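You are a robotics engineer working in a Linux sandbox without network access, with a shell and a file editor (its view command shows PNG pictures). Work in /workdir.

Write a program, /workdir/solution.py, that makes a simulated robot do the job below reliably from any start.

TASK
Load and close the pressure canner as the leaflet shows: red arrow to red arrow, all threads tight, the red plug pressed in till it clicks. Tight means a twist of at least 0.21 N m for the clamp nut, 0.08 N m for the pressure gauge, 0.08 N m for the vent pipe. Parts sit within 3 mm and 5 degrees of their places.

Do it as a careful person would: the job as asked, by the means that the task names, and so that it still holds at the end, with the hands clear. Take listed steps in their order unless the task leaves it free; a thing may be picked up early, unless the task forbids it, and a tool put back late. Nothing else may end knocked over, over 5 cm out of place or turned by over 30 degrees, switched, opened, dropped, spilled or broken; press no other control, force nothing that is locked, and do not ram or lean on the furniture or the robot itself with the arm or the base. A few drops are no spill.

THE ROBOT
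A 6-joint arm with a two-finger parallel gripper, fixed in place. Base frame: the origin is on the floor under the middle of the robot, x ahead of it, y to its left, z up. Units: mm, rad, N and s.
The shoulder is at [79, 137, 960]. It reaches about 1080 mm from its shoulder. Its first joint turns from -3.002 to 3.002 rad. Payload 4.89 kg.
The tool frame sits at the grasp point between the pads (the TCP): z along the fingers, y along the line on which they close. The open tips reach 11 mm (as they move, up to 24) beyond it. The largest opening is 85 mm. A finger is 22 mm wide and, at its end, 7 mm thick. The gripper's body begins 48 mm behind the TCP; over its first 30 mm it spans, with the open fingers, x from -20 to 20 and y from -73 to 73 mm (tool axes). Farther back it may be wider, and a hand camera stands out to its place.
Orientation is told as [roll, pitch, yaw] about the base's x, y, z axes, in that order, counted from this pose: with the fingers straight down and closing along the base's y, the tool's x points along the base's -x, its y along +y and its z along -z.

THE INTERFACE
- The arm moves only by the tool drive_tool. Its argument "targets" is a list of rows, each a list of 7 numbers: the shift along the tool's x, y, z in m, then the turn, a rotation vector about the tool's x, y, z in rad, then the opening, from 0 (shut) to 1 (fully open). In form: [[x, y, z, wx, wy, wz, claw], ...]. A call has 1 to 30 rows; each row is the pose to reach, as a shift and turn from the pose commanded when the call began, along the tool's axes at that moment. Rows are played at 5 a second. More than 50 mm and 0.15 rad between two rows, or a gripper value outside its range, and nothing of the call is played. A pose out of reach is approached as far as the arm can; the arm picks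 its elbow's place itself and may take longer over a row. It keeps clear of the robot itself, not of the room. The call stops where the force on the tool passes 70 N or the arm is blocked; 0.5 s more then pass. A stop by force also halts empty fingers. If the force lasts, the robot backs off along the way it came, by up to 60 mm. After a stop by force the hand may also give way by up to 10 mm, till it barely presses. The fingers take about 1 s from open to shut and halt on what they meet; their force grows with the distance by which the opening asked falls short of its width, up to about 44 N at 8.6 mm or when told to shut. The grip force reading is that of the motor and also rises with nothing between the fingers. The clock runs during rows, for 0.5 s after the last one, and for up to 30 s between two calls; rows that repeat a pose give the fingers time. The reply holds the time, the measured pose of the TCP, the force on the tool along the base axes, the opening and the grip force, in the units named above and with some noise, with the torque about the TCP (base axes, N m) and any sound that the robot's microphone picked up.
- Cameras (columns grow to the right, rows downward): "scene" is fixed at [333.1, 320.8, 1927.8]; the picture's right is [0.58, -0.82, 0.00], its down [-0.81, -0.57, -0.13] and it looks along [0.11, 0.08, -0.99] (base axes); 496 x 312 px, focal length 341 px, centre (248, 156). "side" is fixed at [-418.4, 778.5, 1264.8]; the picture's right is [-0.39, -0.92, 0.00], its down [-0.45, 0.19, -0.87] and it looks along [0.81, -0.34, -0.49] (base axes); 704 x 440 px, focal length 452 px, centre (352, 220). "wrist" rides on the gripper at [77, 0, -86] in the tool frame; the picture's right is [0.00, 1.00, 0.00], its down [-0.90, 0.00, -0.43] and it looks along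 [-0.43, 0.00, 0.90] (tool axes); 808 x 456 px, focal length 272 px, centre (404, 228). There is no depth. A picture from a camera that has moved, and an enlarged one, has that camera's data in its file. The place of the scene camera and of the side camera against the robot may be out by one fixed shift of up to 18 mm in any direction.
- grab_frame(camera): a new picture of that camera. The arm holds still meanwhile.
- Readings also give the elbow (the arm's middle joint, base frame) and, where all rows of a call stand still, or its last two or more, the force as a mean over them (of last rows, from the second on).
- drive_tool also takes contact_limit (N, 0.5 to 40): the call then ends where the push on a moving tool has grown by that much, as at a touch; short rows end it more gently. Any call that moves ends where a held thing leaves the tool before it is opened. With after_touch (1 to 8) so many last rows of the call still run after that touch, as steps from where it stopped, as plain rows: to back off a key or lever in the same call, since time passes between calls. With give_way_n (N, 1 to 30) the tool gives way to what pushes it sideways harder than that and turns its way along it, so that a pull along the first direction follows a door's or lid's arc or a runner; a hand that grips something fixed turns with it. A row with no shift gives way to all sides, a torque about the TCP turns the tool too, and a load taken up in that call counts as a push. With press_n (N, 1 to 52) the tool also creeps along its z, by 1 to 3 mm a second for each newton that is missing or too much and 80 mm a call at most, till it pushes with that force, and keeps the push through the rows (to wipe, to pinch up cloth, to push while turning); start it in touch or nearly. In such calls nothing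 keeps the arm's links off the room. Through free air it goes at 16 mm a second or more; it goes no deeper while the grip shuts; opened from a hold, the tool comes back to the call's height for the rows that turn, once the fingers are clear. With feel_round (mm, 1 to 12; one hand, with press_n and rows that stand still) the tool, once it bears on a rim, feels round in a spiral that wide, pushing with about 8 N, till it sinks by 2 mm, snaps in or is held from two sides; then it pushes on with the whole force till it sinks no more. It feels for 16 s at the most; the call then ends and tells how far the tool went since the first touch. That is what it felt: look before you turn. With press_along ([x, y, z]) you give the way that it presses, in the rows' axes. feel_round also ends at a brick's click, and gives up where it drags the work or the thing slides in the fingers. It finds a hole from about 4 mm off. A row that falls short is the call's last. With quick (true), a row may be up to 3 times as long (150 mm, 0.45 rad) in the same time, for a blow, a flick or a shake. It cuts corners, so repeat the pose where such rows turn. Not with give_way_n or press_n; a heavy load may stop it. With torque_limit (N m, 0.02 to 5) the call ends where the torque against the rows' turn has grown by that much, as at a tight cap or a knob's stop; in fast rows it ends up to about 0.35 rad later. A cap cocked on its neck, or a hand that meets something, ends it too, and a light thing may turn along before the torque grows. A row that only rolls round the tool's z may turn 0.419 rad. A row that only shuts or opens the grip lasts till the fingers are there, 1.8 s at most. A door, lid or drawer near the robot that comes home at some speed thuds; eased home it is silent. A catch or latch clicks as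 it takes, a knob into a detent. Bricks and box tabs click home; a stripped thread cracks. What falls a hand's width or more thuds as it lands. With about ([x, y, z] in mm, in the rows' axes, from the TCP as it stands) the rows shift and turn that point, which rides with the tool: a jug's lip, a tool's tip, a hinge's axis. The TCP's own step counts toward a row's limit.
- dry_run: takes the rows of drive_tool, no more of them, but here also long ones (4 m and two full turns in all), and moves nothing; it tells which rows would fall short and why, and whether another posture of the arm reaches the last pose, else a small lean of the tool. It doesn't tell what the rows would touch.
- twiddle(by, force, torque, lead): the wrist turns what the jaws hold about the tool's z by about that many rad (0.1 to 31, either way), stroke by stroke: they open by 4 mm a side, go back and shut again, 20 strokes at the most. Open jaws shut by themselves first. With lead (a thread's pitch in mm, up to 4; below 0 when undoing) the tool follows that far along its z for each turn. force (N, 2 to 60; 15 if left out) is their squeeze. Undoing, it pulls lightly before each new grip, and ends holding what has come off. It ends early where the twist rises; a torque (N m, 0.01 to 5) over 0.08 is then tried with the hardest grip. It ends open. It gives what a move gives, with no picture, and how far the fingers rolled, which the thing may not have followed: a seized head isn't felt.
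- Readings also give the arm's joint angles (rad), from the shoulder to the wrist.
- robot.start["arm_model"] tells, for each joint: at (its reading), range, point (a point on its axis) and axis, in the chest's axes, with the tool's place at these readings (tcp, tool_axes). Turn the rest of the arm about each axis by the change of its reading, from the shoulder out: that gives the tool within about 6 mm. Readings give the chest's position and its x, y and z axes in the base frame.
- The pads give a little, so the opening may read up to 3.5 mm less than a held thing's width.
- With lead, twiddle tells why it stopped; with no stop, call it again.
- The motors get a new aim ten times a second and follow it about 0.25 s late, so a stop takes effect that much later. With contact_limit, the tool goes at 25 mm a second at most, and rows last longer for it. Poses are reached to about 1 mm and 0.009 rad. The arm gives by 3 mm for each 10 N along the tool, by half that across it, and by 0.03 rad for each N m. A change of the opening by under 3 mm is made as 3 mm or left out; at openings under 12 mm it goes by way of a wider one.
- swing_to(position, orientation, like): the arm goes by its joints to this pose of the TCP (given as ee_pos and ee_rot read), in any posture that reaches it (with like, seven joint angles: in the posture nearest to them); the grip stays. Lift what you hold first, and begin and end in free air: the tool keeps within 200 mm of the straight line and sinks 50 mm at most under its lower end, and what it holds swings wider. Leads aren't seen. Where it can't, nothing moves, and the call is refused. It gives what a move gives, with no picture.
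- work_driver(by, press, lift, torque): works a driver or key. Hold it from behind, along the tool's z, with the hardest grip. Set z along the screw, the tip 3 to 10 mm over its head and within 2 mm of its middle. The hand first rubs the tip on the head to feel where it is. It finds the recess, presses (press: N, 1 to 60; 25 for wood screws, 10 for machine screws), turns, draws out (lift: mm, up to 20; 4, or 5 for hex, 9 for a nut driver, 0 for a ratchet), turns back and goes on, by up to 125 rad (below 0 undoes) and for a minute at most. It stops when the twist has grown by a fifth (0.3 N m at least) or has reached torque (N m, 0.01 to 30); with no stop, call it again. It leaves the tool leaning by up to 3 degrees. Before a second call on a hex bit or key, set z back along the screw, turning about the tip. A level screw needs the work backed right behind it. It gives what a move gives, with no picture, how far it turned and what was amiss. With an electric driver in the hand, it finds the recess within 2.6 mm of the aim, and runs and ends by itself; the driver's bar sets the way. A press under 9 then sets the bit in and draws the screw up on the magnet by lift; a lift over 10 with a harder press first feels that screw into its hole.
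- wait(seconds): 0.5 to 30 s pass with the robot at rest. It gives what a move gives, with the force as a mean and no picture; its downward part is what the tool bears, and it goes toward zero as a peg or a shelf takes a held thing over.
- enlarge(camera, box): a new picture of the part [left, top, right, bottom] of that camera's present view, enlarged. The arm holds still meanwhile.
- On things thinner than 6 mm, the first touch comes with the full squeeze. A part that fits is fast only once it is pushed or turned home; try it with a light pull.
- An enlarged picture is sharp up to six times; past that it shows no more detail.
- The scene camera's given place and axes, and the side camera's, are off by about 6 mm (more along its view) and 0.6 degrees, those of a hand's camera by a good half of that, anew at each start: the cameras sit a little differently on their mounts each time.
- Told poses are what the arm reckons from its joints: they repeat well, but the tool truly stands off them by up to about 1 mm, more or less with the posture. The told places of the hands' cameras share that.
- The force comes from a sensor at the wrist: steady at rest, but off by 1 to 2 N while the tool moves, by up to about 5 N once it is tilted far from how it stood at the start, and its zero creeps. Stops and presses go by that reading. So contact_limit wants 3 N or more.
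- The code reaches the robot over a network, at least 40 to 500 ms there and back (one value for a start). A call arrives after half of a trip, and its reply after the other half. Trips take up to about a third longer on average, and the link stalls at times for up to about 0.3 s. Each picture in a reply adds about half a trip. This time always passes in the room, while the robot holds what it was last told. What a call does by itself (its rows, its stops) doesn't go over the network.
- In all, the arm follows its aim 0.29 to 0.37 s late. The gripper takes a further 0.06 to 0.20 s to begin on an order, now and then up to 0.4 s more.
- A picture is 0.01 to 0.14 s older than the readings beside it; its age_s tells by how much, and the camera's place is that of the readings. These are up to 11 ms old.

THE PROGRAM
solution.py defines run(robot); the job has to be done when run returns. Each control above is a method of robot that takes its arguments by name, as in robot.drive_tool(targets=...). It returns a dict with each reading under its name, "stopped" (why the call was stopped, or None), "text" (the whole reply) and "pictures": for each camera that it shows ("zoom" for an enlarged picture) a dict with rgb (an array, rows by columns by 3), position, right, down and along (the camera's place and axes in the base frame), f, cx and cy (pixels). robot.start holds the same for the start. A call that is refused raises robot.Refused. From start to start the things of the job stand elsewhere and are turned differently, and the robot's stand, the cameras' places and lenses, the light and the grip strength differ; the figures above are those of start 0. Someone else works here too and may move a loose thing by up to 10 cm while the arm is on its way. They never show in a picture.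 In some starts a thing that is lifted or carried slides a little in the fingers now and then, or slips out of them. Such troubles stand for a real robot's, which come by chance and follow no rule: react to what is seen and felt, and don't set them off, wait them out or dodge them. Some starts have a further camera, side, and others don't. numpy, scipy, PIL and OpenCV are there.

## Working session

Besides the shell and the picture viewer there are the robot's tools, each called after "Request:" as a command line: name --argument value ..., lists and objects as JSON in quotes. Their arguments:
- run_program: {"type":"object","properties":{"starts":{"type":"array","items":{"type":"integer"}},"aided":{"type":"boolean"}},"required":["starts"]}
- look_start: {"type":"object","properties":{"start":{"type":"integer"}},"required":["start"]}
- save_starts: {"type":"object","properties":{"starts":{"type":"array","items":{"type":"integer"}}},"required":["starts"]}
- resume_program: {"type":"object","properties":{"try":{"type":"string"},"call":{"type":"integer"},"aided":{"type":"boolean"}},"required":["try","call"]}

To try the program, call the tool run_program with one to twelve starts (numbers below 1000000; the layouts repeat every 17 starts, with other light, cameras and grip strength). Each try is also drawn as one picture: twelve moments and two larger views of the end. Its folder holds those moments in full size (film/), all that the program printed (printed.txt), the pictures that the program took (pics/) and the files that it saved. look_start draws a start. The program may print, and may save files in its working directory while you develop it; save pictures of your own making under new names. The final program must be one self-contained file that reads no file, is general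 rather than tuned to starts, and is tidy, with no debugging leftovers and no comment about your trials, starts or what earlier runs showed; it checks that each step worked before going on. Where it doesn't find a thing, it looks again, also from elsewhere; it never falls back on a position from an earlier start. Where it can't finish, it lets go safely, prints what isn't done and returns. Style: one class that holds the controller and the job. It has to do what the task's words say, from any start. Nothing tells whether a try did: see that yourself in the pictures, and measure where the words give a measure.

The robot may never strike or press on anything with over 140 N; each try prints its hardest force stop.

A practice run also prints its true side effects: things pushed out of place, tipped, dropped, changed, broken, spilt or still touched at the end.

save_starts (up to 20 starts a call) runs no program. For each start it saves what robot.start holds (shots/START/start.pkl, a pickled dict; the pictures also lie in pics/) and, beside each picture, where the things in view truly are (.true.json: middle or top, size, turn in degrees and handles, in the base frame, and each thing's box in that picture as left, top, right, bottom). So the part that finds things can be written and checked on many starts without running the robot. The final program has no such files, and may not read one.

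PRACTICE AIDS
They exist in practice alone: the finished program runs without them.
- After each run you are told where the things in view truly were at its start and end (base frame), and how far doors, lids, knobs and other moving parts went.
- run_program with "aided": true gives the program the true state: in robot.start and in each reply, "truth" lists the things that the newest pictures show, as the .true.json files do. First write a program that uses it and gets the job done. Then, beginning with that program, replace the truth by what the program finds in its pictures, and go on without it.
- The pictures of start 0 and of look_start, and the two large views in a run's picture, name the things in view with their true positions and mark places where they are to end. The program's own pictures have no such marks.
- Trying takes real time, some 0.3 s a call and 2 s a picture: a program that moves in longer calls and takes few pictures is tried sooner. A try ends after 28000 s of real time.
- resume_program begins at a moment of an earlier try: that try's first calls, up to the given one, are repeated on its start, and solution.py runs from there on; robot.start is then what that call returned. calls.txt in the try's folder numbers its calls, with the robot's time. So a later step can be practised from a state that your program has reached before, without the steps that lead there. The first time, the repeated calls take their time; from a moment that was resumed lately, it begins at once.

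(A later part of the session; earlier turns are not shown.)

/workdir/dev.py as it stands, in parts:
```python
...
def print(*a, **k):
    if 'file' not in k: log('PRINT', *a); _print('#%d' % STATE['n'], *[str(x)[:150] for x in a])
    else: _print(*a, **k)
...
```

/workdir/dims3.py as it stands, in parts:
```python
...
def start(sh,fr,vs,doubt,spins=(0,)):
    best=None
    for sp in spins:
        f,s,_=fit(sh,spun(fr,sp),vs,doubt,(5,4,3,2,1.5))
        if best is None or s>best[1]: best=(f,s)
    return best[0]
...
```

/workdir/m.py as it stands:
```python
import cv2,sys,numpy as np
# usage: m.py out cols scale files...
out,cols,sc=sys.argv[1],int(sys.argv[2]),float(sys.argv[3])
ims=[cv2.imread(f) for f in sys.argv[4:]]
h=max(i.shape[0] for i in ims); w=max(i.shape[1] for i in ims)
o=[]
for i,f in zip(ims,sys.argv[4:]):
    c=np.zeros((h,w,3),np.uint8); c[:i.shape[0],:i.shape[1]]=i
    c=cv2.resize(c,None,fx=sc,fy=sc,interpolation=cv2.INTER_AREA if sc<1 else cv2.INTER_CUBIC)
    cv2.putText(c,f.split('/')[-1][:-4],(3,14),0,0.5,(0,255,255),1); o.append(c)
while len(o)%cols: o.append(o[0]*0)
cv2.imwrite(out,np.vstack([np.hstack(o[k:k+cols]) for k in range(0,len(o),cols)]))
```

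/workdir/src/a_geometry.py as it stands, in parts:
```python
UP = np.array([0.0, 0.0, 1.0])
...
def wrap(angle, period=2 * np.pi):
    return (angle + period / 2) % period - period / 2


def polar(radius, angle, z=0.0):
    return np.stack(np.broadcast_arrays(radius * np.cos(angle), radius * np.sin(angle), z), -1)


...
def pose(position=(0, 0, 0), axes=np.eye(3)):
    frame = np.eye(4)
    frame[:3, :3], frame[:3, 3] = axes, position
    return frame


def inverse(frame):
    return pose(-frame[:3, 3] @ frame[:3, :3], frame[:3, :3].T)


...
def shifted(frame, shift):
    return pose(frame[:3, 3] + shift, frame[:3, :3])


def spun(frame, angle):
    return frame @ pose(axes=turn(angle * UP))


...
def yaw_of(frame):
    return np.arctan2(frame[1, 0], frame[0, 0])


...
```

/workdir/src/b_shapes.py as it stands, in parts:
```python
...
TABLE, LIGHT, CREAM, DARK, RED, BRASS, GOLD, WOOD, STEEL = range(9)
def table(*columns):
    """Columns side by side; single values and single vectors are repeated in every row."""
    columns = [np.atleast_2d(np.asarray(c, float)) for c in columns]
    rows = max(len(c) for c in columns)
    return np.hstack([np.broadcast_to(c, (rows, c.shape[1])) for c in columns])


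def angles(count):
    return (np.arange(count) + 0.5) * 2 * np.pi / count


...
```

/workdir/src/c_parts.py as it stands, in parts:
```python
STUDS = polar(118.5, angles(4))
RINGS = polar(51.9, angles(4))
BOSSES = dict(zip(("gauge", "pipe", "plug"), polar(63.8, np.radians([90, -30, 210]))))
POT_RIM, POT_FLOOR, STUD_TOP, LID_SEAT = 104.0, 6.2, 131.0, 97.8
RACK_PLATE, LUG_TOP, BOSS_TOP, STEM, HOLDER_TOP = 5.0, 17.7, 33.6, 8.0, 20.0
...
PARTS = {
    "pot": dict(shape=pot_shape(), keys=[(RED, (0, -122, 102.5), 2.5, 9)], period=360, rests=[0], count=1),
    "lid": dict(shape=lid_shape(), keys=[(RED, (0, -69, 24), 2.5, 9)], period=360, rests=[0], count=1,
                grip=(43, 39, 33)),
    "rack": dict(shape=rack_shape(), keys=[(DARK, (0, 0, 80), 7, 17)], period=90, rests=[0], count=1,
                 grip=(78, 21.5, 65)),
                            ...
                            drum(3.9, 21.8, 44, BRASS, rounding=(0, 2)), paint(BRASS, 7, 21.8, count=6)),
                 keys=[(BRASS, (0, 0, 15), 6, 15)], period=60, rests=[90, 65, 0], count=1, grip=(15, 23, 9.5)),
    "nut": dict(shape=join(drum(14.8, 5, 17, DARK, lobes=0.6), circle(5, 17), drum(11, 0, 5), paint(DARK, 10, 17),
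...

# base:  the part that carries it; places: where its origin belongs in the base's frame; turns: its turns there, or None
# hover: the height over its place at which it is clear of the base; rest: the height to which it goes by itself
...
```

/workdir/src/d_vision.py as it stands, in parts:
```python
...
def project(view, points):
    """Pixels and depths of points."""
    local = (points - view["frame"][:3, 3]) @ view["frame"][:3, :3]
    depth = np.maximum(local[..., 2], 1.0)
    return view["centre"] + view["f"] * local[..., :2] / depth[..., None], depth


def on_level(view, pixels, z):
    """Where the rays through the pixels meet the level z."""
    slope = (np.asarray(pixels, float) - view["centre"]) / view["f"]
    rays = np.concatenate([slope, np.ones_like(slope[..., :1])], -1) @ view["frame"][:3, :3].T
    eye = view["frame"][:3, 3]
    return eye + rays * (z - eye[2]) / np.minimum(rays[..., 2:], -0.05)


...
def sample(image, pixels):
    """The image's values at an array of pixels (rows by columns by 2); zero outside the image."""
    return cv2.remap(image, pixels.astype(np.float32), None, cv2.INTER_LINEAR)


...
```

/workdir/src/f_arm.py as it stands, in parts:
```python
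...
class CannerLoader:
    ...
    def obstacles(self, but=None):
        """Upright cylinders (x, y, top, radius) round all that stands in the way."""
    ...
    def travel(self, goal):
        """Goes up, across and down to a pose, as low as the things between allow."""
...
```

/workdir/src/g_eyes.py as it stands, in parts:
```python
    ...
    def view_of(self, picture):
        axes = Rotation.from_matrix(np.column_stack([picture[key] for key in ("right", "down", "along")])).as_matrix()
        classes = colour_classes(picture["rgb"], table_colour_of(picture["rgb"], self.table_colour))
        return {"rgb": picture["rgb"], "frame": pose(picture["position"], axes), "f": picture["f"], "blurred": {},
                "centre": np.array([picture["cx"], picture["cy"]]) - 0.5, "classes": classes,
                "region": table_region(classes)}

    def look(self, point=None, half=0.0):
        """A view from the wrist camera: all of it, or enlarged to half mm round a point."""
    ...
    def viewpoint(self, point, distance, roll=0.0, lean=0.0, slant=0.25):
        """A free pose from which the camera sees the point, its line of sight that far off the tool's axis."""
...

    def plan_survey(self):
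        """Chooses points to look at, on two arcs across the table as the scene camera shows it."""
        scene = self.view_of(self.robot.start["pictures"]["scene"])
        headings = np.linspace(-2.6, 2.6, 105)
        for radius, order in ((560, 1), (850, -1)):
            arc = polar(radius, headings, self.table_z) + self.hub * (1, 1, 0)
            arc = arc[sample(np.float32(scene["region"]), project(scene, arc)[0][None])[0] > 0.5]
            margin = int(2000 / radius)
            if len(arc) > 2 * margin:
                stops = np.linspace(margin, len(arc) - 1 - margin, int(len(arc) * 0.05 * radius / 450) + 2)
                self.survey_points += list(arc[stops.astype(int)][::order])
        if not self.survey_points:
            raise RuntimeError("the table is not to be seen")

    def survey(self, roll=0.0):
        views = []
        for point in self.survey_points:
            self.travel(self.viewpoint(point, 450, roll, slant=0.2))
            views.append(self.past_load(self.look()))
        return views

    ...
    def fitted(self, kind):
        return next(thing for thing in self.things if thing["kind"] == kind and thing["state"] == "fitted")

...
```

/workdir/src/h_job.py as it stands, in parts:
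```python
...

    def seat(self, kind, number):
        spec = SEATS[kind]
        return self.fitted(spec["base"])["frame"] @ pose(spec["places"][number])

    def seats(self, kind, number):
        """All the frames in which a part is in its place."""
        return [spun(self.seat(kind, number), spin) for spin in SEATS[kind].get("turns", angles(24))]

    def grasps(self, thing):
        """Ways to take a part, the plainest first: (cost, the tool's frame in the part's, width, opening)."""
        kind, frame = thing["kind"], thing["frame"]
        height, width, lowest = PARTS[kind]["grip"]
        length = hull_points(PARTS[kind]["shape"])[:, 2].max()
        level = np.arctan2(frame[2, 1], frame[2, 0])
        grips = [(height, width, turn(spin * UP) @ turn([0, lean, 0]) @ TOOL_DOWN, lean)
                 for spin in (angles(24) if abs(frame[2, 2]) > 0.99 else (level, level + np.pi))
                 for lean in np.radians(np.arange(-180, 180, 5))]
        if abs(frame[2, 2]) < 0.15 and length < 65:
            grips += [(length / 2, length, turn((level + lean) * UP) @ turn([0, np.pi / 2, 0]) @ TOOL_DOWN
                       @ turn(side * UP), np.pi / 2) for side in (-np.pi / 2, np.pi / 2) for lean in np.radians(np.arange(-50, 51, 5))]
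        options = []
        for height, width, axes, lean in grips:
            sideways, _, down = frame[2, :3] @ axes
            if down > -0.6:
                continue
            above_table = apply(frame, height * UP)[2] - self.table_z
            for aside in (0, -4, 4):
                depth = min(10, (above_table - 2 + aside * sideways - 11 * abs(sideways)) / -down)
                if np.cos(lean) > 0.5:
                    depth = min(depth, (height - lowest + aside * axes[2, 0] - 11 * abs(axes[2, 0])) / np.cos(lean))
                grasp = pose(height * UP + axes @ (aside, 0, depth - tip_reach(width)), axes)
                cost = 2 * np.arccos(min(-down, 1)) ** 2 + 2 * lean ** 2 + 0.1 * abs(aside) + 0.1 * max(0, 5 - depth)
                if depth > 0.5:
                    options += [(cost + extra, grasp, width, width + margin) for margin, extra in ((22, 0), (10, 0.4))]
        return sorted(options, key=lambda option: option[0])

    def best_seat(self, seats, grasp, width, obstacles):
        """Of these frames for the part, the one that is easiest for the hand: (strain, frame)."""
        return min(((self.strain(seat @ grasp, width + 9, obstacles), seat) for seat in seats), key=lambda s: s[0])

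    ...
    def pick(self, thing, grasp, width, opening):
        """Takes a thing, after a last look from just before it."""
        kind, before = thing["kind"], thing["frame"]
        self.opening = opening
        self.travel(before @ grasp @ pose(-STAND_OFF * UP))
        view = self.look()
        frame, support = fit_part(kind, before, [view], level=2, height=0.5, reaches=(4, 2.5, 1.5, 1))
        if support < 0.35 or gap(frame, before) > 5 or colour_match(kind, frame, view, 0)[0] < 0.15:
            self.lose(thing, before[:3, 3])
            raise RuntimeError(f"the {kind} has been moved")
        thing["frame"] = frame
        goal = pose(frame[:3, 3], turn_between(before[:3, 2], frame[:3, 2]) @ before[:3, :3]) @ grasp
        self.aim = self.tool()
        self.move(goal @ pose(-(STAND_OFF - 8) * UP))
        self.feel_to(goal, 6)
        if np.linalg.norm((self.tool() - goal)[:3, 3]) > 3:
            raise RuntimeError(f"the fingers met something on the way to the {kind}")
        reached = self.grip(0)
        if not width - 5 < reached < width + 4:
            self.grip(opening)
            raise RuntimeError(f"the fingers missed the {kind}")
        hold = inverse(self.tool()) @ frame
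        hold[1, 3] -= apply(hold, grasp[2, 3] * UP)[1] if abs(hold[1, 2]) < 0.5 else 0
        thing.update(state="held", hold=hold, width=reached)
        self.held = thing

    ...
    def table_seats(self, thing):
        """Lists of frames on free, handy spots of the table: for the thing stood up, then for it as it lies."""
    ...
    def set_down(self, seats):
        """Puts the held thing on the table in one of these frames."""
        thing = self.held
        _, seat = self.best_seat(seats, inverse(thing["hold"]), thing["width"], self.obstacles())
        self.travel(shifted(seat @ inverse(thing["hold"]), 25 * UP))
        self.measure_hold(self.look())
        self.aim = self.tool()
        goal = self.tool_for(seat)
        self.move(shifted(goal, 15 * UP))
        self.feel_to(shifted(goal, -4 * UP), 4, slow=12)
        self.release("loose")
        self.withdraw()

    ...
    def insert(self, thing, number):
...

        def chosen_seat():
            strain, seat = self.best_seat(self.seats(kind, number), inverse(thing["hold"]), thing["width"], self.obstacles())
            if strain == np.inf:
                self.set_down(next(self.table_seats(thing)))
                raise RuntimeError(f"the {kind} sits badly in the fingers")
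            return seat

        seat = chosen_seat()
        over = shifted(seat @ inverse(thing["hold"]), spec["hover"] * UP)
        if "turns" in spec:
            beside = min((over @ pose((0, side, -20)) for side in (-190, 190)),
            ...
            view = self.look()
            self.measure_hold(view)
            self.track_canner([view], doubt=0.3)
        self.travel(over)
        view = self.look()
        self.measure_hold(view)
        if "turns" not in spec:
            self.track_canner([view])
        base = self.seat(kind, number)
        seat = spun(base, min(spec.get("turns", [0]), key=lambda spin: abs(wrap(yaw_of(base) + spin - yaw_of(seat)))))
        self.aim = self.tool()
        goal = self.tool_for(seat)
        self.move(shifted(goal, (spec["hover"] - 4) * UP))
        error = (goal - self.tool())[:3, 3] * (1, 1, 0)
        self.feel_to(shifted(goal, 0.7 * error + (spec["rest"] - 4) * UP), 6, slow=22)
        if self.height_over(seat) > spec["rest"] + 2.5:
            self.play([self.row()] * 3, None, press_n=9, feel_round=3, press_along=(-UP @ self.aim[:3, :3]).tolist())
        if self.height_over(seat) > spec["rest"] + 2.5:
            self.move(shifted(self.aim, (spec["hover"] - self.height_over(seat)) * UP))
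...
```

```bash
    def roll_by(self, angle, sink=0.0, step=0.41, **options):
        """Rolls about the tool's axis while sinking along it. Gives whether the roll was cut short."""
        count = int(abs(angle) / step) + 1
        rows = [self.row(share * sink * UP, share * angle * UP) for share in np.arange(1, count + 1) / count]
        return bool(self.play(rows, spun(self.aim @ pose(sink * UP), angle), **options))

    def twist(self):
        """The torque that the tool puts on a thread, as a mean of a few readings."""
        return np.mean([self.reply["moment"][2]] + [self.robot.wait(seconds=0.5)["moment"][2] for _ in range(2)])

    def come_from_above(self, thing, height, roll):
        """Brings the open fingers upright round a part that stands in its place, the TCP at that height."""
        goal = self.rolled(np.array([*thing["frame"][:2, 3], height]), -UP, roll)
        if self.aim[2, 2] > -0.98 or gap(goal, self.aim) > 6 or self.aim[2, 3] > height + 8:
            self.withdraw()
            self.travel(shifted(goal, STAND_OFF * UP))
            self.feel_to(goal, 6)
        else:
            self.move(self.rolled(goal[:3, 3], -UP, self.roll_of(self.aim)))
            self.roll_by(roll - self.roll_of(self.aim))

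    def screw(self, thing, number):
        """Turns a threaded part down, stroke by stroke, and tightens it."""
        kind, spec = thing["kind"], SEATS[thing["kind"]]
        _, width, lowest = PARTS[kind]["grip"]
        period = np.radians(PARTS[kind]["period"])
        seat = self.seat(kind, number)
        bottom = seat[2, 3] + max(lowest, PARTS[kind]["grip"][0] - 10) + tip_reach(width)
        height = bottom + np.clip(thing["frame"][2, 3] - seat[2, 3], 0, spec["rest"] + 1)
        thing["frame"][:2, 3] = seat[:2, 3]
        flats = self.rolled(np.array([*seat[:2, 3], height]), -UP, 0)
        square = -wrap(yaw_of(thing["frame"]) + np.pi / 2 - yaw_of(flats), period)
        roll, turned = -ROLL_LIMIT + (square + ROLL_LIMIT) % period, 0.0
        while turned < 2 * np.pi * (spec["rest"] / PITCH + 3):
            self.come_from_above(thing, height, roll)
            zero = self.twist()
            if abs(self.grip(width - 4) - width) > 4:
                raise RuntimeError(f"the fingers find no {kind} to turn")
            stroke = ROLL_LIMIT - roll
            if self.roll_by(stroke, stroke * PITCH / (2 * np.pi), torque_limit=0.45 * spec["twist"]):
                if self.tighten(spec["twist"], zero):
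                    self.grip(width + 10)
                    thing["frame"][2, 3] = seat[2, 3]
                    return
            end = self.roll_of(self.aim)
            turned += end - roll
            height = max(bottom, height - (end - roll) * PITCH / (2 * np.pi))
            roll = -ROLL_LIMIT + (end + ROLL_LIMIT) % period
            self.grip(width + 10)
        raise RuntimeError(f"the {kind} does not get tight")

    def tighten(self, target, zero):
        """Turns on in small steps with the full grip. Gives whether the twist reached the target."""
        self.grip(0)
        for step in range(25):
            twist = self.reply["moment"][2] - zero
            if twist > target - 0.03 and self.twist() - zero > target:
                return True
            if self.roll_of(self.aim) > ROLL_LIMIT or (step > 7 and twist < 0.3 * target):
                return False
            self.roll_by(0.08)
        return False

    def press_home(self, thing, number):
        """Presses the plug with the shut fingertips till it clicks."""
        seat = self.seat(thing["kind"], number)
        top = span(thing["kind"], seat)[:, 2].max() + tip_reach(0)
        self.withdraw()
        self.grip(0)
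        goal = self.rolled(np.array([*seat[:2, 3], top]), -UP, self.roll_of(self.aim))
        self.move(shifted(goal, 15 * UP))
        self.feel_to(goal, 4, slow=15)
        for force in (20, 35, 50):
            self.play([self.row()] * 12, None, press_n=force)
            if "click" in self.reply["text"]:
                thing["frame"] = seat
                return
        raise RuntimeError("the plug does not click")

    # ------------------------------------------------------------ the job

    def inspect(self, thing, number):
        """Looks whether a part sits in its place."""
        kind = thing["kind"]
        self.withdraw()
        self.grip(max(self.opening, 60))
        view = self.look()
        seat = min(self.seats(kind, number), key=lambda frame: abs(wrap(yaw_of(frame) - yaw_of(thing["frame"]))))
        shape = join(PARTS[kind]["shape"], {"blocks": self.canner(seat)["blocks"]})
        spins = np.arange(3) * np.radians(PARTS[kind]["period"]) / 3 if "twist" in SEATS[kind] else [0]
        frame, support, _ = max((fit(shape, spun(seat, spin), [view], [2, 2, 1.5, 0.02, 0.02, 0.06], (5, 3.5, 2.5, 1.5, 1, 0.7))
                                 for spin in spins), key=lambda result: result[1])
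        miss = np.linalg.norm((frame - seat)[:3, 3])
        twisted = abs(wrap(yaw_of(frame) - yaw_of(seat))) if "turns" in SEATS[kind] else 0
        if support < 0.3 or miss > 5 or max(twisted, tilt_of(frame)) > 0.07:
            print("INSPECT", kind, support, miss, twisted, tilt_of(frame))
        thing.update(state="fitted", frame=pose((*frame[:2, 3], seat[2, 3]), turn(yaw_of(frame) * UP)))

    def back_off(self):
        """Gets the hand clear after a step went wrong."""
        self.aim = self.tool()
        if not self.held:
            self.grip(min(self.reply["width"] + 10, FULL_OPENING))
        self.move(self.lifted(self.aim, self.aim[2, 3] + 30) if self.held else self.aim @ pose(-30 * UP))

    def install(self, kind, number):
        """Fetches, seats, fastens and checks one part, taking up each step again where it went wrong."""
        thing = None
        for attempt in range(10):
            try:
                if attempt:
                    self.back_off()
                if not self.held and (thing is None or thing["state"] != "seated"):
                    self.fetch(kind, number)
                if self.held:
                    thing = self.held
                    self.insert(thing, number)
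                if "twist" in SEATS[kind]:
                    self.screw(thing, number)
                elif kind == "plug":
                    self.press_home(thing, number)
                return self.inspect(thing, number)
            except (RuntimeError, self.robot.Refused) as trouble:
                print(f"Trying again: {trouble}.")
        raise RuntimeError(f"the {kind} could not be fitted")

    def stand_clear(self):
        """Puts down what is still held and lifts the hand away."""
        if self.held:
            self.set_down(list(self.table_seats(self.held))[-1])
        self.aim = self.tool()
        self.move(self.lifted(self.aim, max(self.aim[2, 3], self.table_z + 330)))

    def work(self):
        steps = [(kind, number) for kind, spec in SEATS.items() for number in range(len(spec["places"]))]
        try:
            self.take_stock()
            while steps:
                self.install(*steps[0])
                steps.pop(0)
            print("The canner is loaded and closed.")
        except (RuntimeError, self.robot.Refused) as trouble:
            print(f"Stopped: {trouble}. Not fitted: {', '.join(kind for kind, _ in steps)}.")
        try:
            self.stand_clear()
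        except (RuntimeError, self.robot.Refused) as trouble:
            print(f"The hand is not clear: {trouble}.")


def run(robot):
    CannerLoader(robot).work()
EOF
cat > dev.py <<'EOF'


# ======== development hooks
import pickle, time, functools, traceback
np.set_printoptions(precision=2, suppress=True, linewidth=200)
LOG = []
STATE = dict(n=0, truth={}, robot=None, t=0, loader=None, depth=0)
NAMES = dict(pot='canner pot',lid='canner lid',rack='jar rack',jar='small relish jar',holder='fittings holder',gauge='pressure gauge',pipe='vent pipe',nut='clamp nut',weight='regulator weight',plug='safety plug')
MID = dict(pot=(0,-11.5,65),lid=(0,0,26),rack=(0,0,44),jar=(0,0,35),holder=(0,0,10),gauge=(0,0,21),pipe=(0,0,22),nut=(0,0,8.5),weight=(0,0,13),plug=(0,0,10.5))
def log(*a):
    with open('log.txt', 'a') as f: print('%6.1f #%d' % (STATE['t'], STATE['n']), *a, file=f)
_print = print
def print(*a, **k):
    if 'file' not in k: log('PRINT', *a); _print('#%d' % STATE['n'], *[str(x)[:150] for x in a])
    else: _print(*a, **k)
class Spy:
    def __init__(s, r): s.r = r; s.start = r.start; s.Refused = r.Refused
    def __getattr__(s, name):
        def call(**k):
            r = getattr(s.r, name)(**k); STATE['n'] += 1; STATE['t'] = r.get('time', STATE['t'])
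            if 'truth' in r and r.get('pictures'): STATE['truth'] = r['truth']
            if name == 'drive_tool':
                extra = [l for l in r['text'].split('\n') if l.split(':')[0] not in ('time','ee_pos','ee_rot','ft_force','moment','width','gripper_force','joint angles','elbow','chest position','chest axes','mean force') and not l.startswith('stopped in')]
                opts = {a: b for a, b in k.items() if a != 'targets' and a != 'press_along'}
                if opts or r['stopped'] or extra or STATE.get('verbose'):
                    log('   drive', len(k['targets']), opts, 'p', r['ee_pos'], 'F', r['ft_force'], 'Mz', r['moment'][2], 'w', r['width'], 'q6', r['joint angles'][6], (r['stopped'] or '')[:90], [e[:170] for e in extra] or '')
            return r
        return call
def vs_truth(kind, frame):
    ts = [t for t in STATE['truth'] if t['name'] == NAMES[kind]]
    if not ts: return ''
    c = apply(frame, MID[kind]); t = min(ts, key=lambda t: np.linalg.norm(c - t['centre']))
    return 'ERR %s tilt %d/%d yaw %d/%d' % (np.round(c - t['centre'], 1), np.degrees(tilt_of(frame)), t['tilt'], np.degrees(yaw_of(frame)), t['yaw'])
def tell(t): return '%s %.2f %s t%d' % (t['kind'], t.get('score', 0), np.round(t['frame'][:3, 3]).astype(int), np.degrees(tilt_of(t['frame'])))
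def hook(name, before=None, after=None):
    f = getattr(CannerLoader, name)
    @functools.wraps(f)
    def g(self, *a, **k):
        if before: before(self, *a, **k)
        r = f(self, *a, **k)
        if after: after(self, r, *a, **k)
        return r
    setattr(CannerLoader, name, g)
def overlay(shape, frame, view, tag):
    im = view['rgb'][:, :, ::-1].copy(); X = outline(shape, frame, view)[0]
    for u in project(view, X)[0]: cv2.circle(im, (int(u[0]*16), int(u[1]*16)), 12, (255, 0, 255), -1, cv2.LINE_AA, 4)
    cv2.imwrite('o%03d_%s.jpg' % (STATE['n'], tag), im)
_fit = fit
def fit(shape, frame, views, *a, **k):
    r = _fit(shape, frame, views, *a, **k); STATE.setdefault('fits', []).append((r[1], shape, frame, r[0], views)); STATE['fits'] = STATE['fits'][-6:]; return r
def best_fit(tag):
    if not STATE.get('fits'): return ''
    s, shape, f0, f1, views = max(STATE['fits'], key=lambda x: x[0]); overlay(shape, f1, views[0], tag); STATE['best'] = f1
    return 'sup %.2f d %s tilt %.1f dyaw %.1f' % (s, np.round((f1 - f0)[:3, 3], 1), np.degrees(np.arccos(min(1, f0[:3, 2] @ f1[:3, 2]))), np.degrees(wrap(yaw_of(f1) - yaw_of(f0))))
def clear(*a, **k): STATE['fits'] = []
def keep(self, r, *a, **k):
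    pickle.dump(dict(rgb=r['rgb'], frame=r['frame'], f=r['f'], centre=r['centre'], tool=self.tool(), width=self.reply['width'], tc=self.table_colour, tz=self.table_z, truth=STATE['truth'], hold=self.held and self.held['hold']), open('w%03d.pkl' % STATE['n'], 'wb')) if KEEP else None
def snapshot(self, kind, number):
    log('==== install', kind, number)
    pickle.dump({k: v for k, v in self.__dict__.items() if k not in ('robot', 'reply', 'wide_view')}, open('s%03d_%s%d.pkl' % (STATE['n'], kind, number), 'wb'))
hook('look', after=keep)
hook('install', before=snapshot)
hook('calibrate', before=clear, after=lambda s, r, pot, v: log('calib', s.mount[:3, 3], turn_of(s.mount[:3, :3]) * 1000, 'tz %.1f' % s.table_z, best_fit('cal'), vs_truth('pot', pot['frame'])))
hook('register', after=lambda s, r, *a, **k: log('register', '; '.join(tell(t) for t in r), vs_truth(r[0]['kind'], r[0]['frame']) if 0 < len(r) < 3 else ''))
hook('plan', after=lambda s, r, t, seats: log('plan', r and 'lean %d tilt %d roll %.1f w %.0f open %.0f at %s' % (np.degrees(np.arccos(np.clip(-r[0][2, 2], -1, 1))), np.degrees(np.arccos(np.clip(-(t['frame'] @ r[0])[2, 2], -1, 1))), s.roll_of(t['frame'] @ r[0]), r[1], r[2], np.round(r[0][:3, 3], 1))))
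_fp = fit_part
def fit_part(kind, frame, views, **k):
    if 'reaches' in k: clear()
    r = _fp(kind, frame, views, **k)
    if 'reaches' in k: log('pregrasp', best_fit('pre'), 'col %.2f' % colour_match(kind, r[0], views[0], 0)[0], vs_truth(kind, r[0]))
    return r
hook('pick', after=lambda s, r, t, *a: log('picked w', t['width']))
hook('measure_hold', before=clear, after=lambda s, r, v: log('hold', best_fit('hold'), vs_truth(s.held['kind'], s.tool() @ s.held['hold'])))
hook('shift_canner', before=lambda s, f: log('canner', best_fit('can'), vs_truth('pot', f)))
hook('track_canner', before=clear); hook('find_canner', before=lambda s: log('canner lost', best_fit('lost')))
hook('height_over', after=lambda s, r, seat: log('   height over seat %.1f off %s' % (r, ((s.tool() @ s.held['hold']) - seat)[:2, 3])))
hook('tighten', after=lambda s, r, t, z: log('tighten', r, 'zero %.3f' % z, 'last %.3f' % STATE.get('tw', 0)))
hook('twist', after=lambda s, r: STATE.update(tw=r))
hook('inspect', before=clear, after=lambda s, r, t, n: log('inspect', best_fit('insp'), vs_truth(t['kind'], STATE['best'])))
def run(robot):
    loader = CannerLoader(Spy(robot))
    try:
        if 'special' in globals(): special(loader)
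        else: loader.work()
    except Exception:
        log(traceback.format_exc()); _print(traceback.format_exc()[-700:])
    log('end cpu', time.process_time())
EOF
cat > build.py <<'EOF'
# usage: build.py [dev [extra.py]]   -> solution.py
import glob,sys
s=''.join(open(f).read() for f in sorted(glob.glob('/workdir/src/*.py')))
if len(sys.argv)>1:
    s+='\nKEEP = True\n'+open('/workdir/dev.py').read()+''.join(open(f).read() for f in sys.argv[2:])
open('/workdir/solution.py','w').write(s); compile(s,'solution.py','exec')
EOF
cat > load.py <<'EOF'
import numpy as np, cv2, pickle, glob, time, os
np.set_printoptions(precision=2,suppress=True,linewidth=170)
exec(compile(''.join(open(f).read() for f in sorted(glob.glob('/workdir/src/*.py'))),'all','exec'))
def draw(v,shape,fr,im=None,col=(255,0,255)):
    im=v['rgb'][:,:,::-1].copy() if im is None else im; X,T=outline(shape,fr,v)[:2]
    for u in project(v,X)[0]: cv2.circle(im,(int(u[0]*16),int(u[1]*16)),14,col,-1,cv2.LINE_AA,4)
    return im
NAMES=dict(pot='canner pot',lid='canner lid',rack='jar rack',jar='small relish jar',holder='fittings holder',gauge='pressure gauge',pipe='vent pipe',nut='clamp nut',weight='regulator weight',plug='safety plug')
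MID=dict(pot=(0,-11.5,65),lid=(0,0,26),rack=(0,0,44),jar=(0,0,35),holder=(0,0,10),gauge=(0,0,21),pipe=(0,0,22),nut=(0,0,8.5),weight=(0,0,13),plug=(0,0,10.5))
class Fake:
    Refused=ValueError
    def __init__(s,n): s.start=pickle.load(open(f'/workdir/shots/{n%17}/start.pkl','rb'))
def wview(f):
    p=pickle.load(open(f,'rb')); v=dict(p,blurred={})
    v['free']=free_pixels(v,[apply(p['tool'],c) for c in finger_pieces(p['width'])])
    v['classes']=colour_classes(p['rgb'],table_colour_of(p['rgb'],p['tc'])); v['region']=table_region(v['classes']); return v
def loader(f,n=0):
    L=CannerLoader(Fake(n)); L.__dict__.update(pickle.load(open(f,'rb'))); return L
EOF
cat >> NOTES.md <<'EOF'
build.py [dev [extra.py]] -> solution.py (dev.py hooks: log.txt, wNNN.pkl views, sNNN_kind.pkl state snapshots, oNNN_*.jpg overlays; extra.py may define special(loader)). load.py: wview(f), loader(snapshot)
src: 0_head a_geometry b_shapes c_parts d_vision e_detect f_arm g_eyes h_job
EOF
cat > t_plan.py <<'EOF'
from t_det import *
for n in range(17):
    L=CannerLoader(Fake(n)); L.plan_survey(); print(n,L.camera[:3,3],L.wide_view['f'],[int(np.degrees(np.arctan2(p[1],p[0]-60))) for p in L.survey_points])
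ims=[]
for s in (0,10,11,14):
    pics,truth=pickle.load(open(f'runs/007_start{s}/data.pkl','rb')); tc=np.median([table_colour_of(pics[f's{k}']['rgb'],BENCH_COLOUR) for k in range(6)],0)
    V=[mk(pics[k],M[s],tc) for k in [f's{k}' for k in range(6)]+[f'c{k}' for k in range(5)]]
    L=CannerLoader(Fake(s))
    if not os.path.exists(f'v/th{s}.pkl'): L.register(V[:6],PARTS); pickle.dump(L.things,open(f'v/th{s}.pkl','wb'))
    L.things=pickle.load(open(f'v/th{s}.pkl','rb')); t0=time.time(); L.map_surroundings(V); print(s,len(L.walls),len(L.bare_spots),round(time.time()-t0,1))
    im=np.zeros((470,470,3),np.uint8); px=lambda p:(int((p[0]+400)/3.6),int((1400-p[1])/3.6))
    for p in L.bare_spots: cv2.circle(im,px(p),2,(120,60,0),-1)
    for x,y,t,r in L.obstacles()[np.argsort(L.obstacles()[:,2])]: cv2.circle(im,px((x,y)),max(1,int(r/3.6)),cv2.applyColorMap(np.uint8([[np.clip((t-735)*.9,0,255)]]),cv2.COLORMAP_JET)[0,0].tolist(),-1)
    ims.append(im)
    [t for t in L.things if t['kind']=='pot'][0]['state']='fitted'
    for kind,spec in SEATS.items():
        for n in range(len(spec['places'])):
            th=L.loose(kind)[0]; t0=time.time(); r=L.plan(th,L.seats(kind,n)); tag=''
            if r is None:
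                for k,seats in enumerate(L.table_seats(th)):
                    r=L.plan(th,seats); tag='RELOC%d %s'%(k,np.round(seats[0][:3,3]))
                    if r: break
            print('  ',kind,tag,r and 'lean %d tilt %d roll %.1f w %.0f/%.0f'%(np.degrees(np.arccos(np.clip(-r[0][2,2],-1,1))),np.degrees(np.arccos(np.clip(-(th['frame']@r[0])[2,2],-1,1))),L.roll_of(th['frame']@r[0]),r[1],r[2]),'%.1fs'%(time.time()-t0),end=';')
            th.update(state='fitted',frame=L.seat(kind,n))
    print()
cv2.imwrite('v/a.png',np.hstack(ims))
EOF
python build.py dev && python t_plan.py
```

```text
0 [ 77.2    0.03 -85.  ] 271.9 [14, 42, 74, 94, 71, 48, 25, 5]
1 [ 76.5    0.27 -84.9 ] 271.9 [20, 42, 68, 94, 71, 51, 31, 11]
2 [ 77.1  -0.4 -84.4] 271.9 [20, 45, 71, 91, 68, 48, 25, 5]
3 [ 77.3  -0.2 -85.1] 271.9 [-14, 22, 60, 100, 91, 68, 48, 25, 5]
4 [ 77.17   0.27 -85.45] 271.9 [14, 45, 77, 97, 77, 57, 37, 17]
5 [ 76.8   -0.42 -84.4 ] 271.9 [17, 48, 80, 94, 71, 51, 31, 11]
6 [ 76.4   -0.22 -84.8 ] 271.9 [14, 48, 83, 97, 74, 54, 31, 11]
7 [ 76.7   0.5 -84.2] 271.9 [22, 45, 68, 85, 63, 42, 20, 0]
8 [ 76.4   0.1 -85.3] 271.9 [14, 45, 77, 88, 65, 45, 22, 2]
9 [ 77.2   -0.15 -85.  ] 271.9 [28, 42, 60, 91, 68, 45, 22, 2]
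10 [ 76.8   -0.33 -85.4 ] 271.9 [8, 40, 74, 85, 63, 42, 22, 2]
11 [ 77.    0.4 -84.9] 271.9 [14, 45, 77, 91, 68, 48, 25, 5]
12 [ 76.5   0.  -85. ] 271.9 [8, 31, 57, 83, 85, 63, 42, 20, 0]
13 [ 76.4  -0.4 -85.2] 271.9 [-2, 28, 60, 94, 91, 68, 48, 25, 5]
14 [ 76.9   -0.32 -85.1 ] 271.9 [5, 28, 54, 80, 88, 65, 45, 22, 2]
15 [ 76.6  -0.2 -85. ] 271.9 [20, 51, 83, 103, 80, 57, 34, 11]
16 [ 77.2   0.3 -84.8] 271.9 [0, 31, 63, 94, 97, 74, 51, 28, 5]
0 2001 1282 0.3
   rack  lean 0 tilt 0 roll -0.0 w 22/44 0.4s;   jar  lean 0 tilt 0 roll -0.1 w 49/71 0.3s;   jar  lean 0 tilt 0 roll -0.1 w 49/71 0.5s;   jar  lean 4 tilt 4 roll 0.0 w 49/71 1.0s;   jar  lean 4 tilt 4 roll 0.1 w 49/71 0.7s;   lid  lean 0 tilt 0 roll 0.5 w 39/61 0.2s;   nut  lean 15 tilt 15 roll -0.2 w 30/52 3.9s;   nut  lean 4 tilt 5 roll -0.0 w 30/52 2.4s;   nut  lean 4 tilt 4 roll 0.0 w 30/52 2.5s;   nut  lean 4 tilt 5 roll 0.0 w 30/52 2.7s;   pipe RELOC0 [725.  20. 746.] lean 65 tilt 27 roll -0.9 w 23/45 3.9s;   gauge  lean 0 tilt 0 roll 0.1 w 44/66 0.3s;   plug  lean 4 tilt 4 roll 0.1 w 21/43 3.5s;   weight  lean 4 tilt 4 roll 0.7 w 32/54 0.8s;
10 1745 1187 0.3
   rack  lean 0 tilt 0 roll -0.0 w 22/44 0.3s;   jar  lean 0 tilt 0 roll -0.1 w 49/71 0.4s;   jar  lean 0 tilt 0 roll 0.1 w 49/71 0.3s;   jar  lean 4 tilt 4 roll -0.0 w 49/71 0.7s;   jar  lean 29 tilt 30 roll 2.6 w 49/71 0.7s;   lid  lean 0 tilt 0 roll -1.6 w 39/61 0.6s;   nut  lean 4 tilt 5 roll -0.0 w 30/52 2.5s;   nut  lean 4 tilt 5 roll 0.1 w 30/52 2.3s;   nut  lean 4 tilt 4 roll 0.1 w 30/52 3.2s;   nut  lean 4 tilt 4 roll -0.1 w 30/52 2.2s;   pipe RELOC0 [800. 125. 741.] None 0.4s;   gauge  lean 15 tilt 15 roll -0.0 w 44/66 0.4s;   plug  lean 15 tilt 36 roll 0.6 w 21/43 0.5s;   weight  lean 4 tilt 5 roll -1.1 w 32/54 12.4s;
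11 2066 1053 0.3
   rack  lean 0 tilt 0 roll -0.2 w 22/44 0.4s;   jar  lean 0 tilt 0 roll -0.1 w 49/71 0.3s;   jar  lean 0 tilt 0 roll -0.0 w 49/71 0.3s;   jar  lean 4 tilt 5 roll 0.6 w 49/71 2.0s;   jar  lean 4 tilt 4 roll 0.1 w 49/71 0.8s;   lid  lean 0 tilt 0 roll -2.4 w 39/61 0.6s;   nut  lean 4 tilt 4 roll -0.0 w 30/52 2.0s;   nut  lean 4 tilt 5 roll 0.1 w 30/52 2.1s;   nut  lean 4 tilt 4 roll 0.0 w 30/52 1.7s;   nut  lean 4 tilt 5 roll 0.1 w 30/52 2.9s;   pipe RELOC0 [680. 500. 745.] lean 75 tilt 13 roll -1.5 w 23/45 7.0s;   gauge RELOC1 [800. 110. 739.] lean 75 tilt 23 roll -0.6 w 44/66 2.0s;   plug  lean 4 tilt 5 roll -0.1 w 21/43 1.8s;   weight  lean 9 tilt 9 roll 0.1 w 32/54 0.8s;
14 2049 1230 0.3
   rack  lean 0 tilt 0 roll -0.1 w 22/44 0.3s;   jar  lean 0 tilt 0 roll -0.0 w 49/71 0.4s;   jar  lean 0 tilt 0 roll 0.1 w 49/71 0.4s;   jar  lean 4 tilt 4 roll -0.1 w 49/71 0.7s;   jar  lean 4 tilt 4 roll 0.1 w 49/71 0.7s;   lid  lean 0 tilt 0 roll -1.8 w 39/61 0.9s;   nut  lean 4 tilt 4 roll 0.0 w 30/52 2.1s;   nut  lean 4 tilt 5 roll 0.1 w 30/52 1.4s;   nut  lean 4 tilt 4 roll 0.1 w 30/52 2.1s;   nut  lean 4 tilt 4 roll 0.1 w 30/52 2.1s;   pipe RELOC0 [830.  65. 741.] lean 65 tilt 2 roll 0.5 w 23/45 1.7s;   gauge  lean 4 tilt 5 roll -0.0 w 44/66 1.1s;   plug  lean 4 tilt 4 roll -0.0 w 21/43 2.7s;   weight  lean 0 tilt 0 roll -0.0 w 32/54 0.5s;
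```

View /workdir/v/a.png

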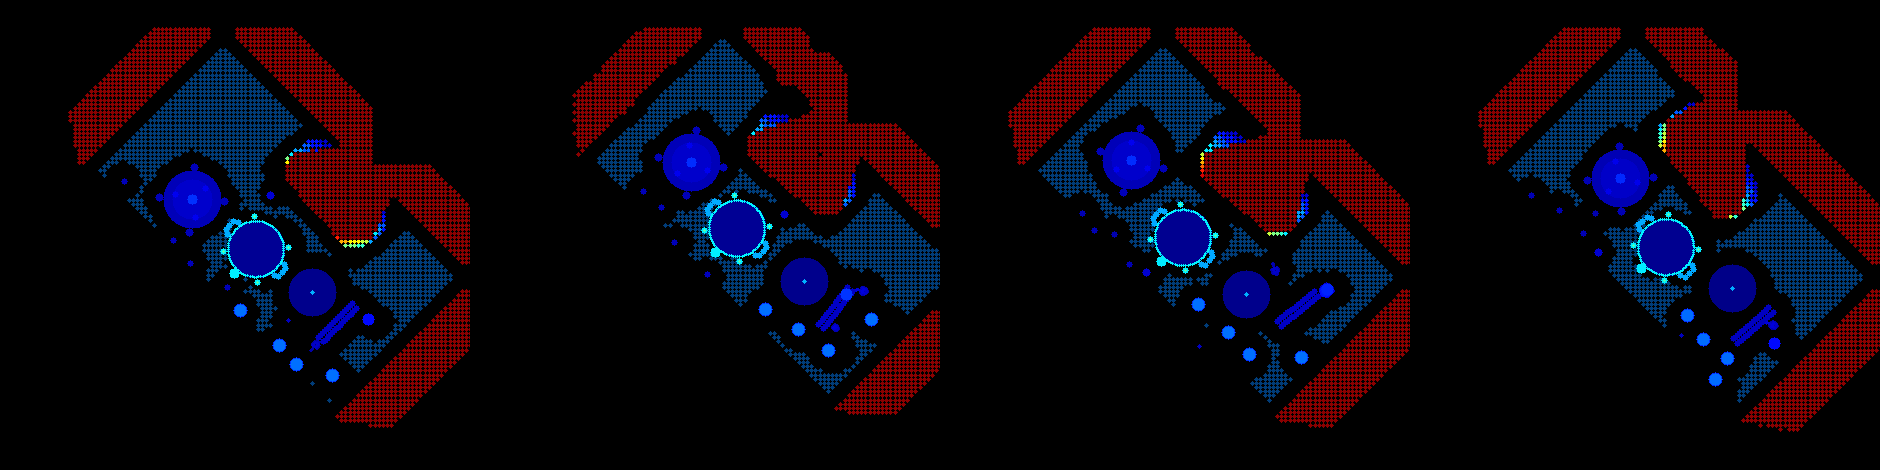

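```bash
cd /workdir && ls runs/002_start0/pics/*.png runs/002_start0/*.png v/ | tr '\n' ' '; python m.py v/a.png 4 0.4 runs/002_start0/pics/*zoom.png
```

```text
runs/002_start0/film.png runs/002_start0/pics/000_scene.png runs/002_start0/pics/000_side.png runs/002_start0/pics/000_wrist.png runs/002_start0/pics/001_zoom.png runs/002_start0/pics/002_zoom.png runs/002_start0/pics/005_wrist.png runs/002_start0/pics/006_zoom.png runs/002_start0/pics/008_zoom.png runs/002_start0/pics/009_zoom.png  v/: a.png b.png c.png cls0.png cls10.png cls11.png cls14.png scene0.png scene1.png th0.pkl th10.pkl th11.pkl th14.pkl 
```

View /workdir/v/a.png

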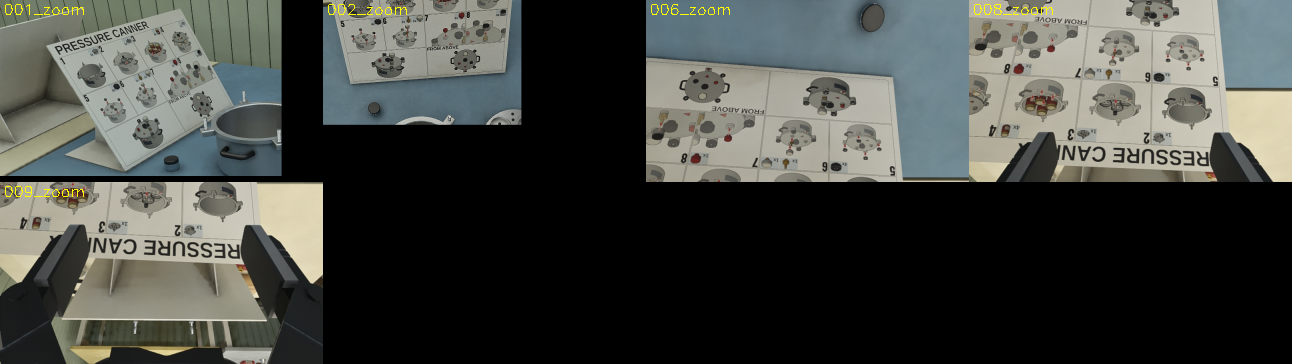

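```bash
cd /workdir && python -c "
import cv2,numpy as np
a=cv2.imread('runs/002_start0/pics/008_zoom.png')[::-1,::-1]
cv2.imwrite('v/a.png',cv2.resize(a[60:400,120:808],None,fx=1.6,fy=1.6,interpolation=cv2.INTER_CUBIC))"
```

```text
(no output)
```

View /workdir/v/a.png

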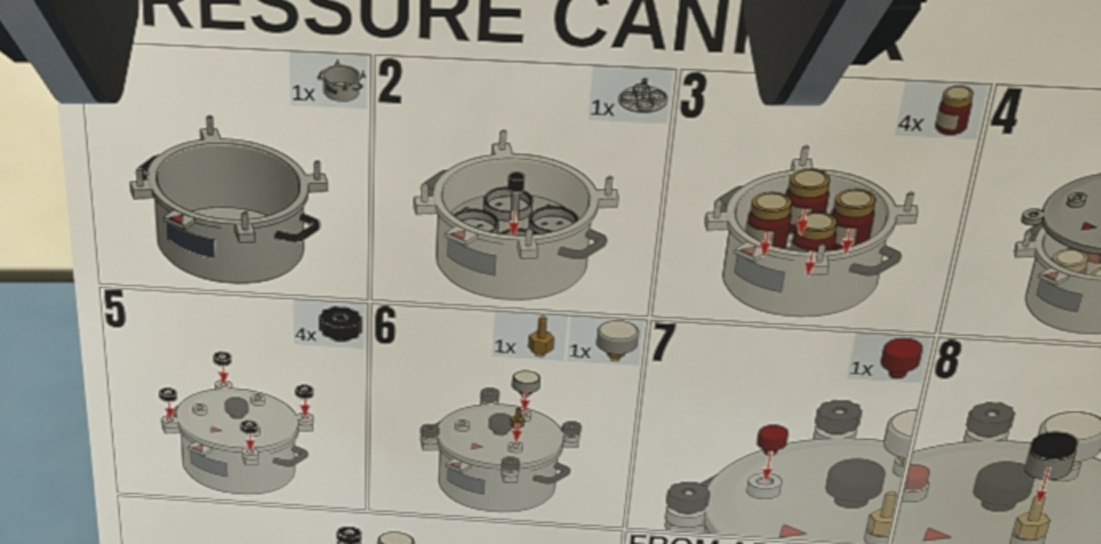

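```bash
cd /workdir && cat > sub.py <<'EOF'
def sub(f,*pairs):
    s=open(f).read()
    for a,b in pairs:
        assert s.count(a)==1,(f,s.count(a),a); s=s.replace(a,b)
    open(f,'w').write(s)
def between(f,a,b,new):
    s=open(f).read(); i=s.index(a); j=s.index(b,i) if b else len(s); open(f,'w').write(s[:i]+new+s[j:])
EOF
python - <<'EOF'
from sub import *
between('src/c_parts.py','# base:  the part','PITCH =','''# The steps of the leaflet in their order; the nuts are taken crosswise.
# base:   the part that carries it
# places: where its origin belongs in the base's frame
# turns:  its turns there, if they matter
# hover:  a height over its place at which it is clear of the base
# rest:   the height over its place to which it goes by itself
# twist:  the torque (N m) to which a thread is tightened, with a margin over what counts as tight
# tips:   the height on the part to which the fingertips reach while they turn it
FITTED = {name: boss + (BOSS_TOP - STEM) * UP for name, boss in BOSSES.items()}
SEATS = {
    "rack": dict(base="pot", places=[POT_FLOOR * UP], turns=np.arange(4) * np.pi / 2, hover=140, rest=0),
    "jar": dict(base="rack", places=RINGS + RACK_PLATE * UP, hover=135, rest=0),
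    "lid": dict(base="pot", places=[LID_SEAT * UP], turns=[0], hover=45, rest=0),
    "nut": dict(base="pot", places=STUDS[[0, 2, 1, 3]] + (LID_SEAT + LUG_TOP) * UP, hover=27, rest=7.5, twist=0.33, tips=4),
    "gauge": dict(base="lid", places=[FITTED["gauge"]], hover=20, rest=4, twist=0.14, tips=22),
    "pipe": dict(base="lid", places=[FITTED["pipe"]], hover=20, rest=4, twist=0.14, tips=10.5),
    "plug": dict(base="lid", places=[FITTED["plug"]], hover=20, rest=4),
    "weight": dict(base="lid", places=[FITTED["pipe"] + 21.8 * UP], hover=34, rest=0),
}
''')
sub('src/c_parts.py',("grip=(15, 23, 9.5)","grip=(15, 23, 4.5)"))
between('src/g_eyes.py','    def plan_survey','    def survey','''    def plan_survey(self):
        """Chooses points to look at, on two arcs across the table. The scene camera tells where the table is."""
        scene = self.view_of(self.robot.start["pictures"]["scene"])
        rows, columns = np.nonzero((scene["classes"][TABLE] > 0.7) & (scene["region"] > 0))
        if not len(rows):
            raise RuntimeError("the table is not to be seen")
        foot = np.array([*self.hub[:2], self.table_z])
        x, y, _ = np.median(on_level(scene, np.column_stack([columns, rows]), self.table_z), axis=0) - foot
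        heading = np.arctan2(y, x)
        self.travel(self.viewpoint(foot + polar(600, heading), 520, slant=0.2))
        view = self.look()
        for radius, order in ((560, 1), (850, -1)):
            arc = foot + polar(radius, heading + np.arange(-900, 901, 10) / radius)
            arc = arc[sample(np.float32(view["region"]), project(view, arc)[0][None])[0] > 0.5]
            if len(arc) > 30:
                stops = np.linspace(14, len(arc) - 15, (len(arc) - 30) // 45 + 2)
                self.survey_points += list(arc[stops.astype(int)][::order])

''')
sub('src/h_job.py',
('''        """All the frames in which a part is in its place."""
        return [spun(self.seat(kind, number), spin) for spin in SEATS[kind].get("turns", angles(24))]''',
'''        """All the frames in which a part may be put into its place."""
        seat = shifted(self.seat(kind, number), SEATS[kind]["rest"] * UP)
        return [spun(seat, spin) for spin in SEATS[kind].get("turns", angles(24))]'''),
("for aside in (0, -4, 4):","for aside in (0, -2, 2, -4, 4):"),
("cost = 2 * np.arccos(min(-down, 1)) ** 2 + 2 * lean ** 2 + 0.1 * abs(aside) + 0.1 * max(0, 5 - depth)",
 "slants = np.array([np.arccos(min(-down, 1)), abs(lean)])\n                cost = np.sum(3 * slants + 2 * slants ** 2) + 0.15 * abs(aside) + 0.3 * max(0, 5 - depth)"),
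('''        _, width, lowest = PARTS[kind]["grip"]
''','''        width = PARTS[kind]["grip"][1]
'''),
('max(lowest, PARTS[kind]["grip"][0] - 10)','spec["tips"]'),
('''        seat = min(self.seats(kind, number), key=lambda frame: abs(wrap(yaw_of(frame) - yaw_of(thing["frame"]))))
''','''        seat = self.seat(kind, number, like=thing["frame"])
'''),
('''    def seat(self, kind, number):
        spec = SEATS[kind]
        return self.fitted(spec["base"])["frame"] @ pose(spec["places"][number])
''','''    def seat(self, kind, number, like=np.eye(4)):
        """The frame of a part in its place, in that of its turns which is nearest to the frame like."""
        spec = SEATS[kind]
        seat = self.fitted(spec["base"])["frame"] @ pose(spec["places"][number])
        return spun(seat, min(spec.get("turns", [0]), key=lambda spin: abs(wrap(yaw_of(seat) + spin - yaw_of(like)))))
'''),
('''        base = self.seat(kind, number)
        seat = spun(base, min(spec.get("turns", [0]), key=lambda spin: abs(wrap(yaw_of(base) + spin - yaw_of(seat)))))
''','''        seat = self.seat(kind, number, like=seat)
'''),
('''        def chosen_seat():
            strain, seat = self.best_seat(self.seats(kind, number), inverse(thing["hold"]), thing["width"], self.obstacles())
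            if strain == np.inf:
                self.set_down(next(self.table_seats(thing)))
                raise RuntimeError(f"the {kind} sits badly in the fingers")
            return seat

        seat = chosen_seat()
        over = shifted(seat @ inverse(thing["hold"]), spec["hover"] * UP)
''','''        _, seat = self.best_seat(self.seats(kind, number), thing["grasp"], thing["width"], self.obstacles())
        over = shifted(seat @ thing["grasp"], (spec["hover"] - spec["rest"]) * UP)
'''),
('''SEATS[thing["kind"]]

        _, seat''','''SEATS[thing["kind"]]
        _, seat'''),
('thing.update(state="held", hold=hold, width=reached)','thing.update(state="held", hold=hold, width=reached, grasp=grasp)'),
('''self.best_seat(seats, inverse(thing["hold"]), thing["width"], self.obstacles())
        self.travel(shifted(seat @ inverse(thing["hold"]), 25 * UP))''','''self.best_seat(seats, thing["grasp"], thing["width"], self.obstacles())
        self.travel(shifted(seat @ thing["grasp"], 25 * UP))'''),
)
s=open('t_plan.py').read()
s=s[:s.index('for n in range(17)')]+s[s.index('ims=[]'):]
s=s.replace("            print('  ',kind,tag,","            if kind in('pipe','gauge','plug','weight') or not r or r[0][2,2]>-.999: print('  ',kind,tag,r and np.round(r[0][:3,3],1),")
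open('t_plan.py','w').write(s)
EOF
python t_plan.py
```

```text
0 2001 1282 0.3
   nut  [-2.5 -1.9 28.7] lean 9 tilt 10 roll -0.4 w 30/52 4.5s;   gauge  [ 0.  0. 44.] lean 0 tilt 0 roll 0.1 w 44/66 0.5s;   pipe  [-19.2   0.   28.5] lean 50 tilt 42 roll 2.2 w 23/45 1.1s;   plug  [ 0.   0.  34.3] lean 0 tilt 0 roll 0.1 w 21/43 0.4s;   weight  [ 0.   0.  29.6] lean 0 tilt 0 roll 0.7 w 32/54 1.0s;
10 1745 1187 0.3
   jar  [-8.5 -3.5 77.9] lean 24 tilt 25 roll -0.3 w 49/71 0.7s;   gauge  [-3.8  1.6 43.6] lean 9 tilt 10 roll -0.0 w 44/66 0.4s;   pipe  [-11.5  -0.3  30.9] lean 30 tilt 35 roll 0.4 w 23/45 1.2s;   plug  [-10.   -0.2  36.3] lean 15 tilt 36 roll 0.6 w 21/43 0.9s;   weight  [-0.3  2.6 30.4] lean 4 tilt 5 roll -1.1 w 32/54 10.5s;
11 2066 1053 0.4
   jar  [-0.9  0.7 76.1] lean 4 tilt 5 roll 0.6 w 49/71 2.3s;   gauge RELOC1 [800. 110. 739.] [-11.3  -2.7  35.1] lean 75 tilt 23 roll -0.6 w 44/66 5.7s;   pipe RELOC0 [680. 500. 745.] [-19.2   1.4  20.2] lean 75 tilt 13 roll -1.5 w 23/45 6.0s;   plug  [ 0.   0.  34.3] lean 0 tilt 0 roll -0.1 w 21/43 0.3s;   weight  [-1.1 -0.8 30.4] lean 4 tilt 4 roll 0.1 w 32/54 1.1s;
14 2049 1230 0.3
   gauge  [ 0.  0. 44.] lean 0 tilt 0 roll -0.0 w 44/66 0.5s;   pipe  [-15.3   0.3  30.1] lean 39 tilt 22 roll 0.6 w 23/33 2.5s;   plug  [ 0.   0.  34.3] lean 0 tilt 0 roll -0.0 w 21/43 0.3s;   weight  [ 0.   0.  29.6] lean 0 tilt 0 roll -0.0 w 32/54 0.3s;
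```

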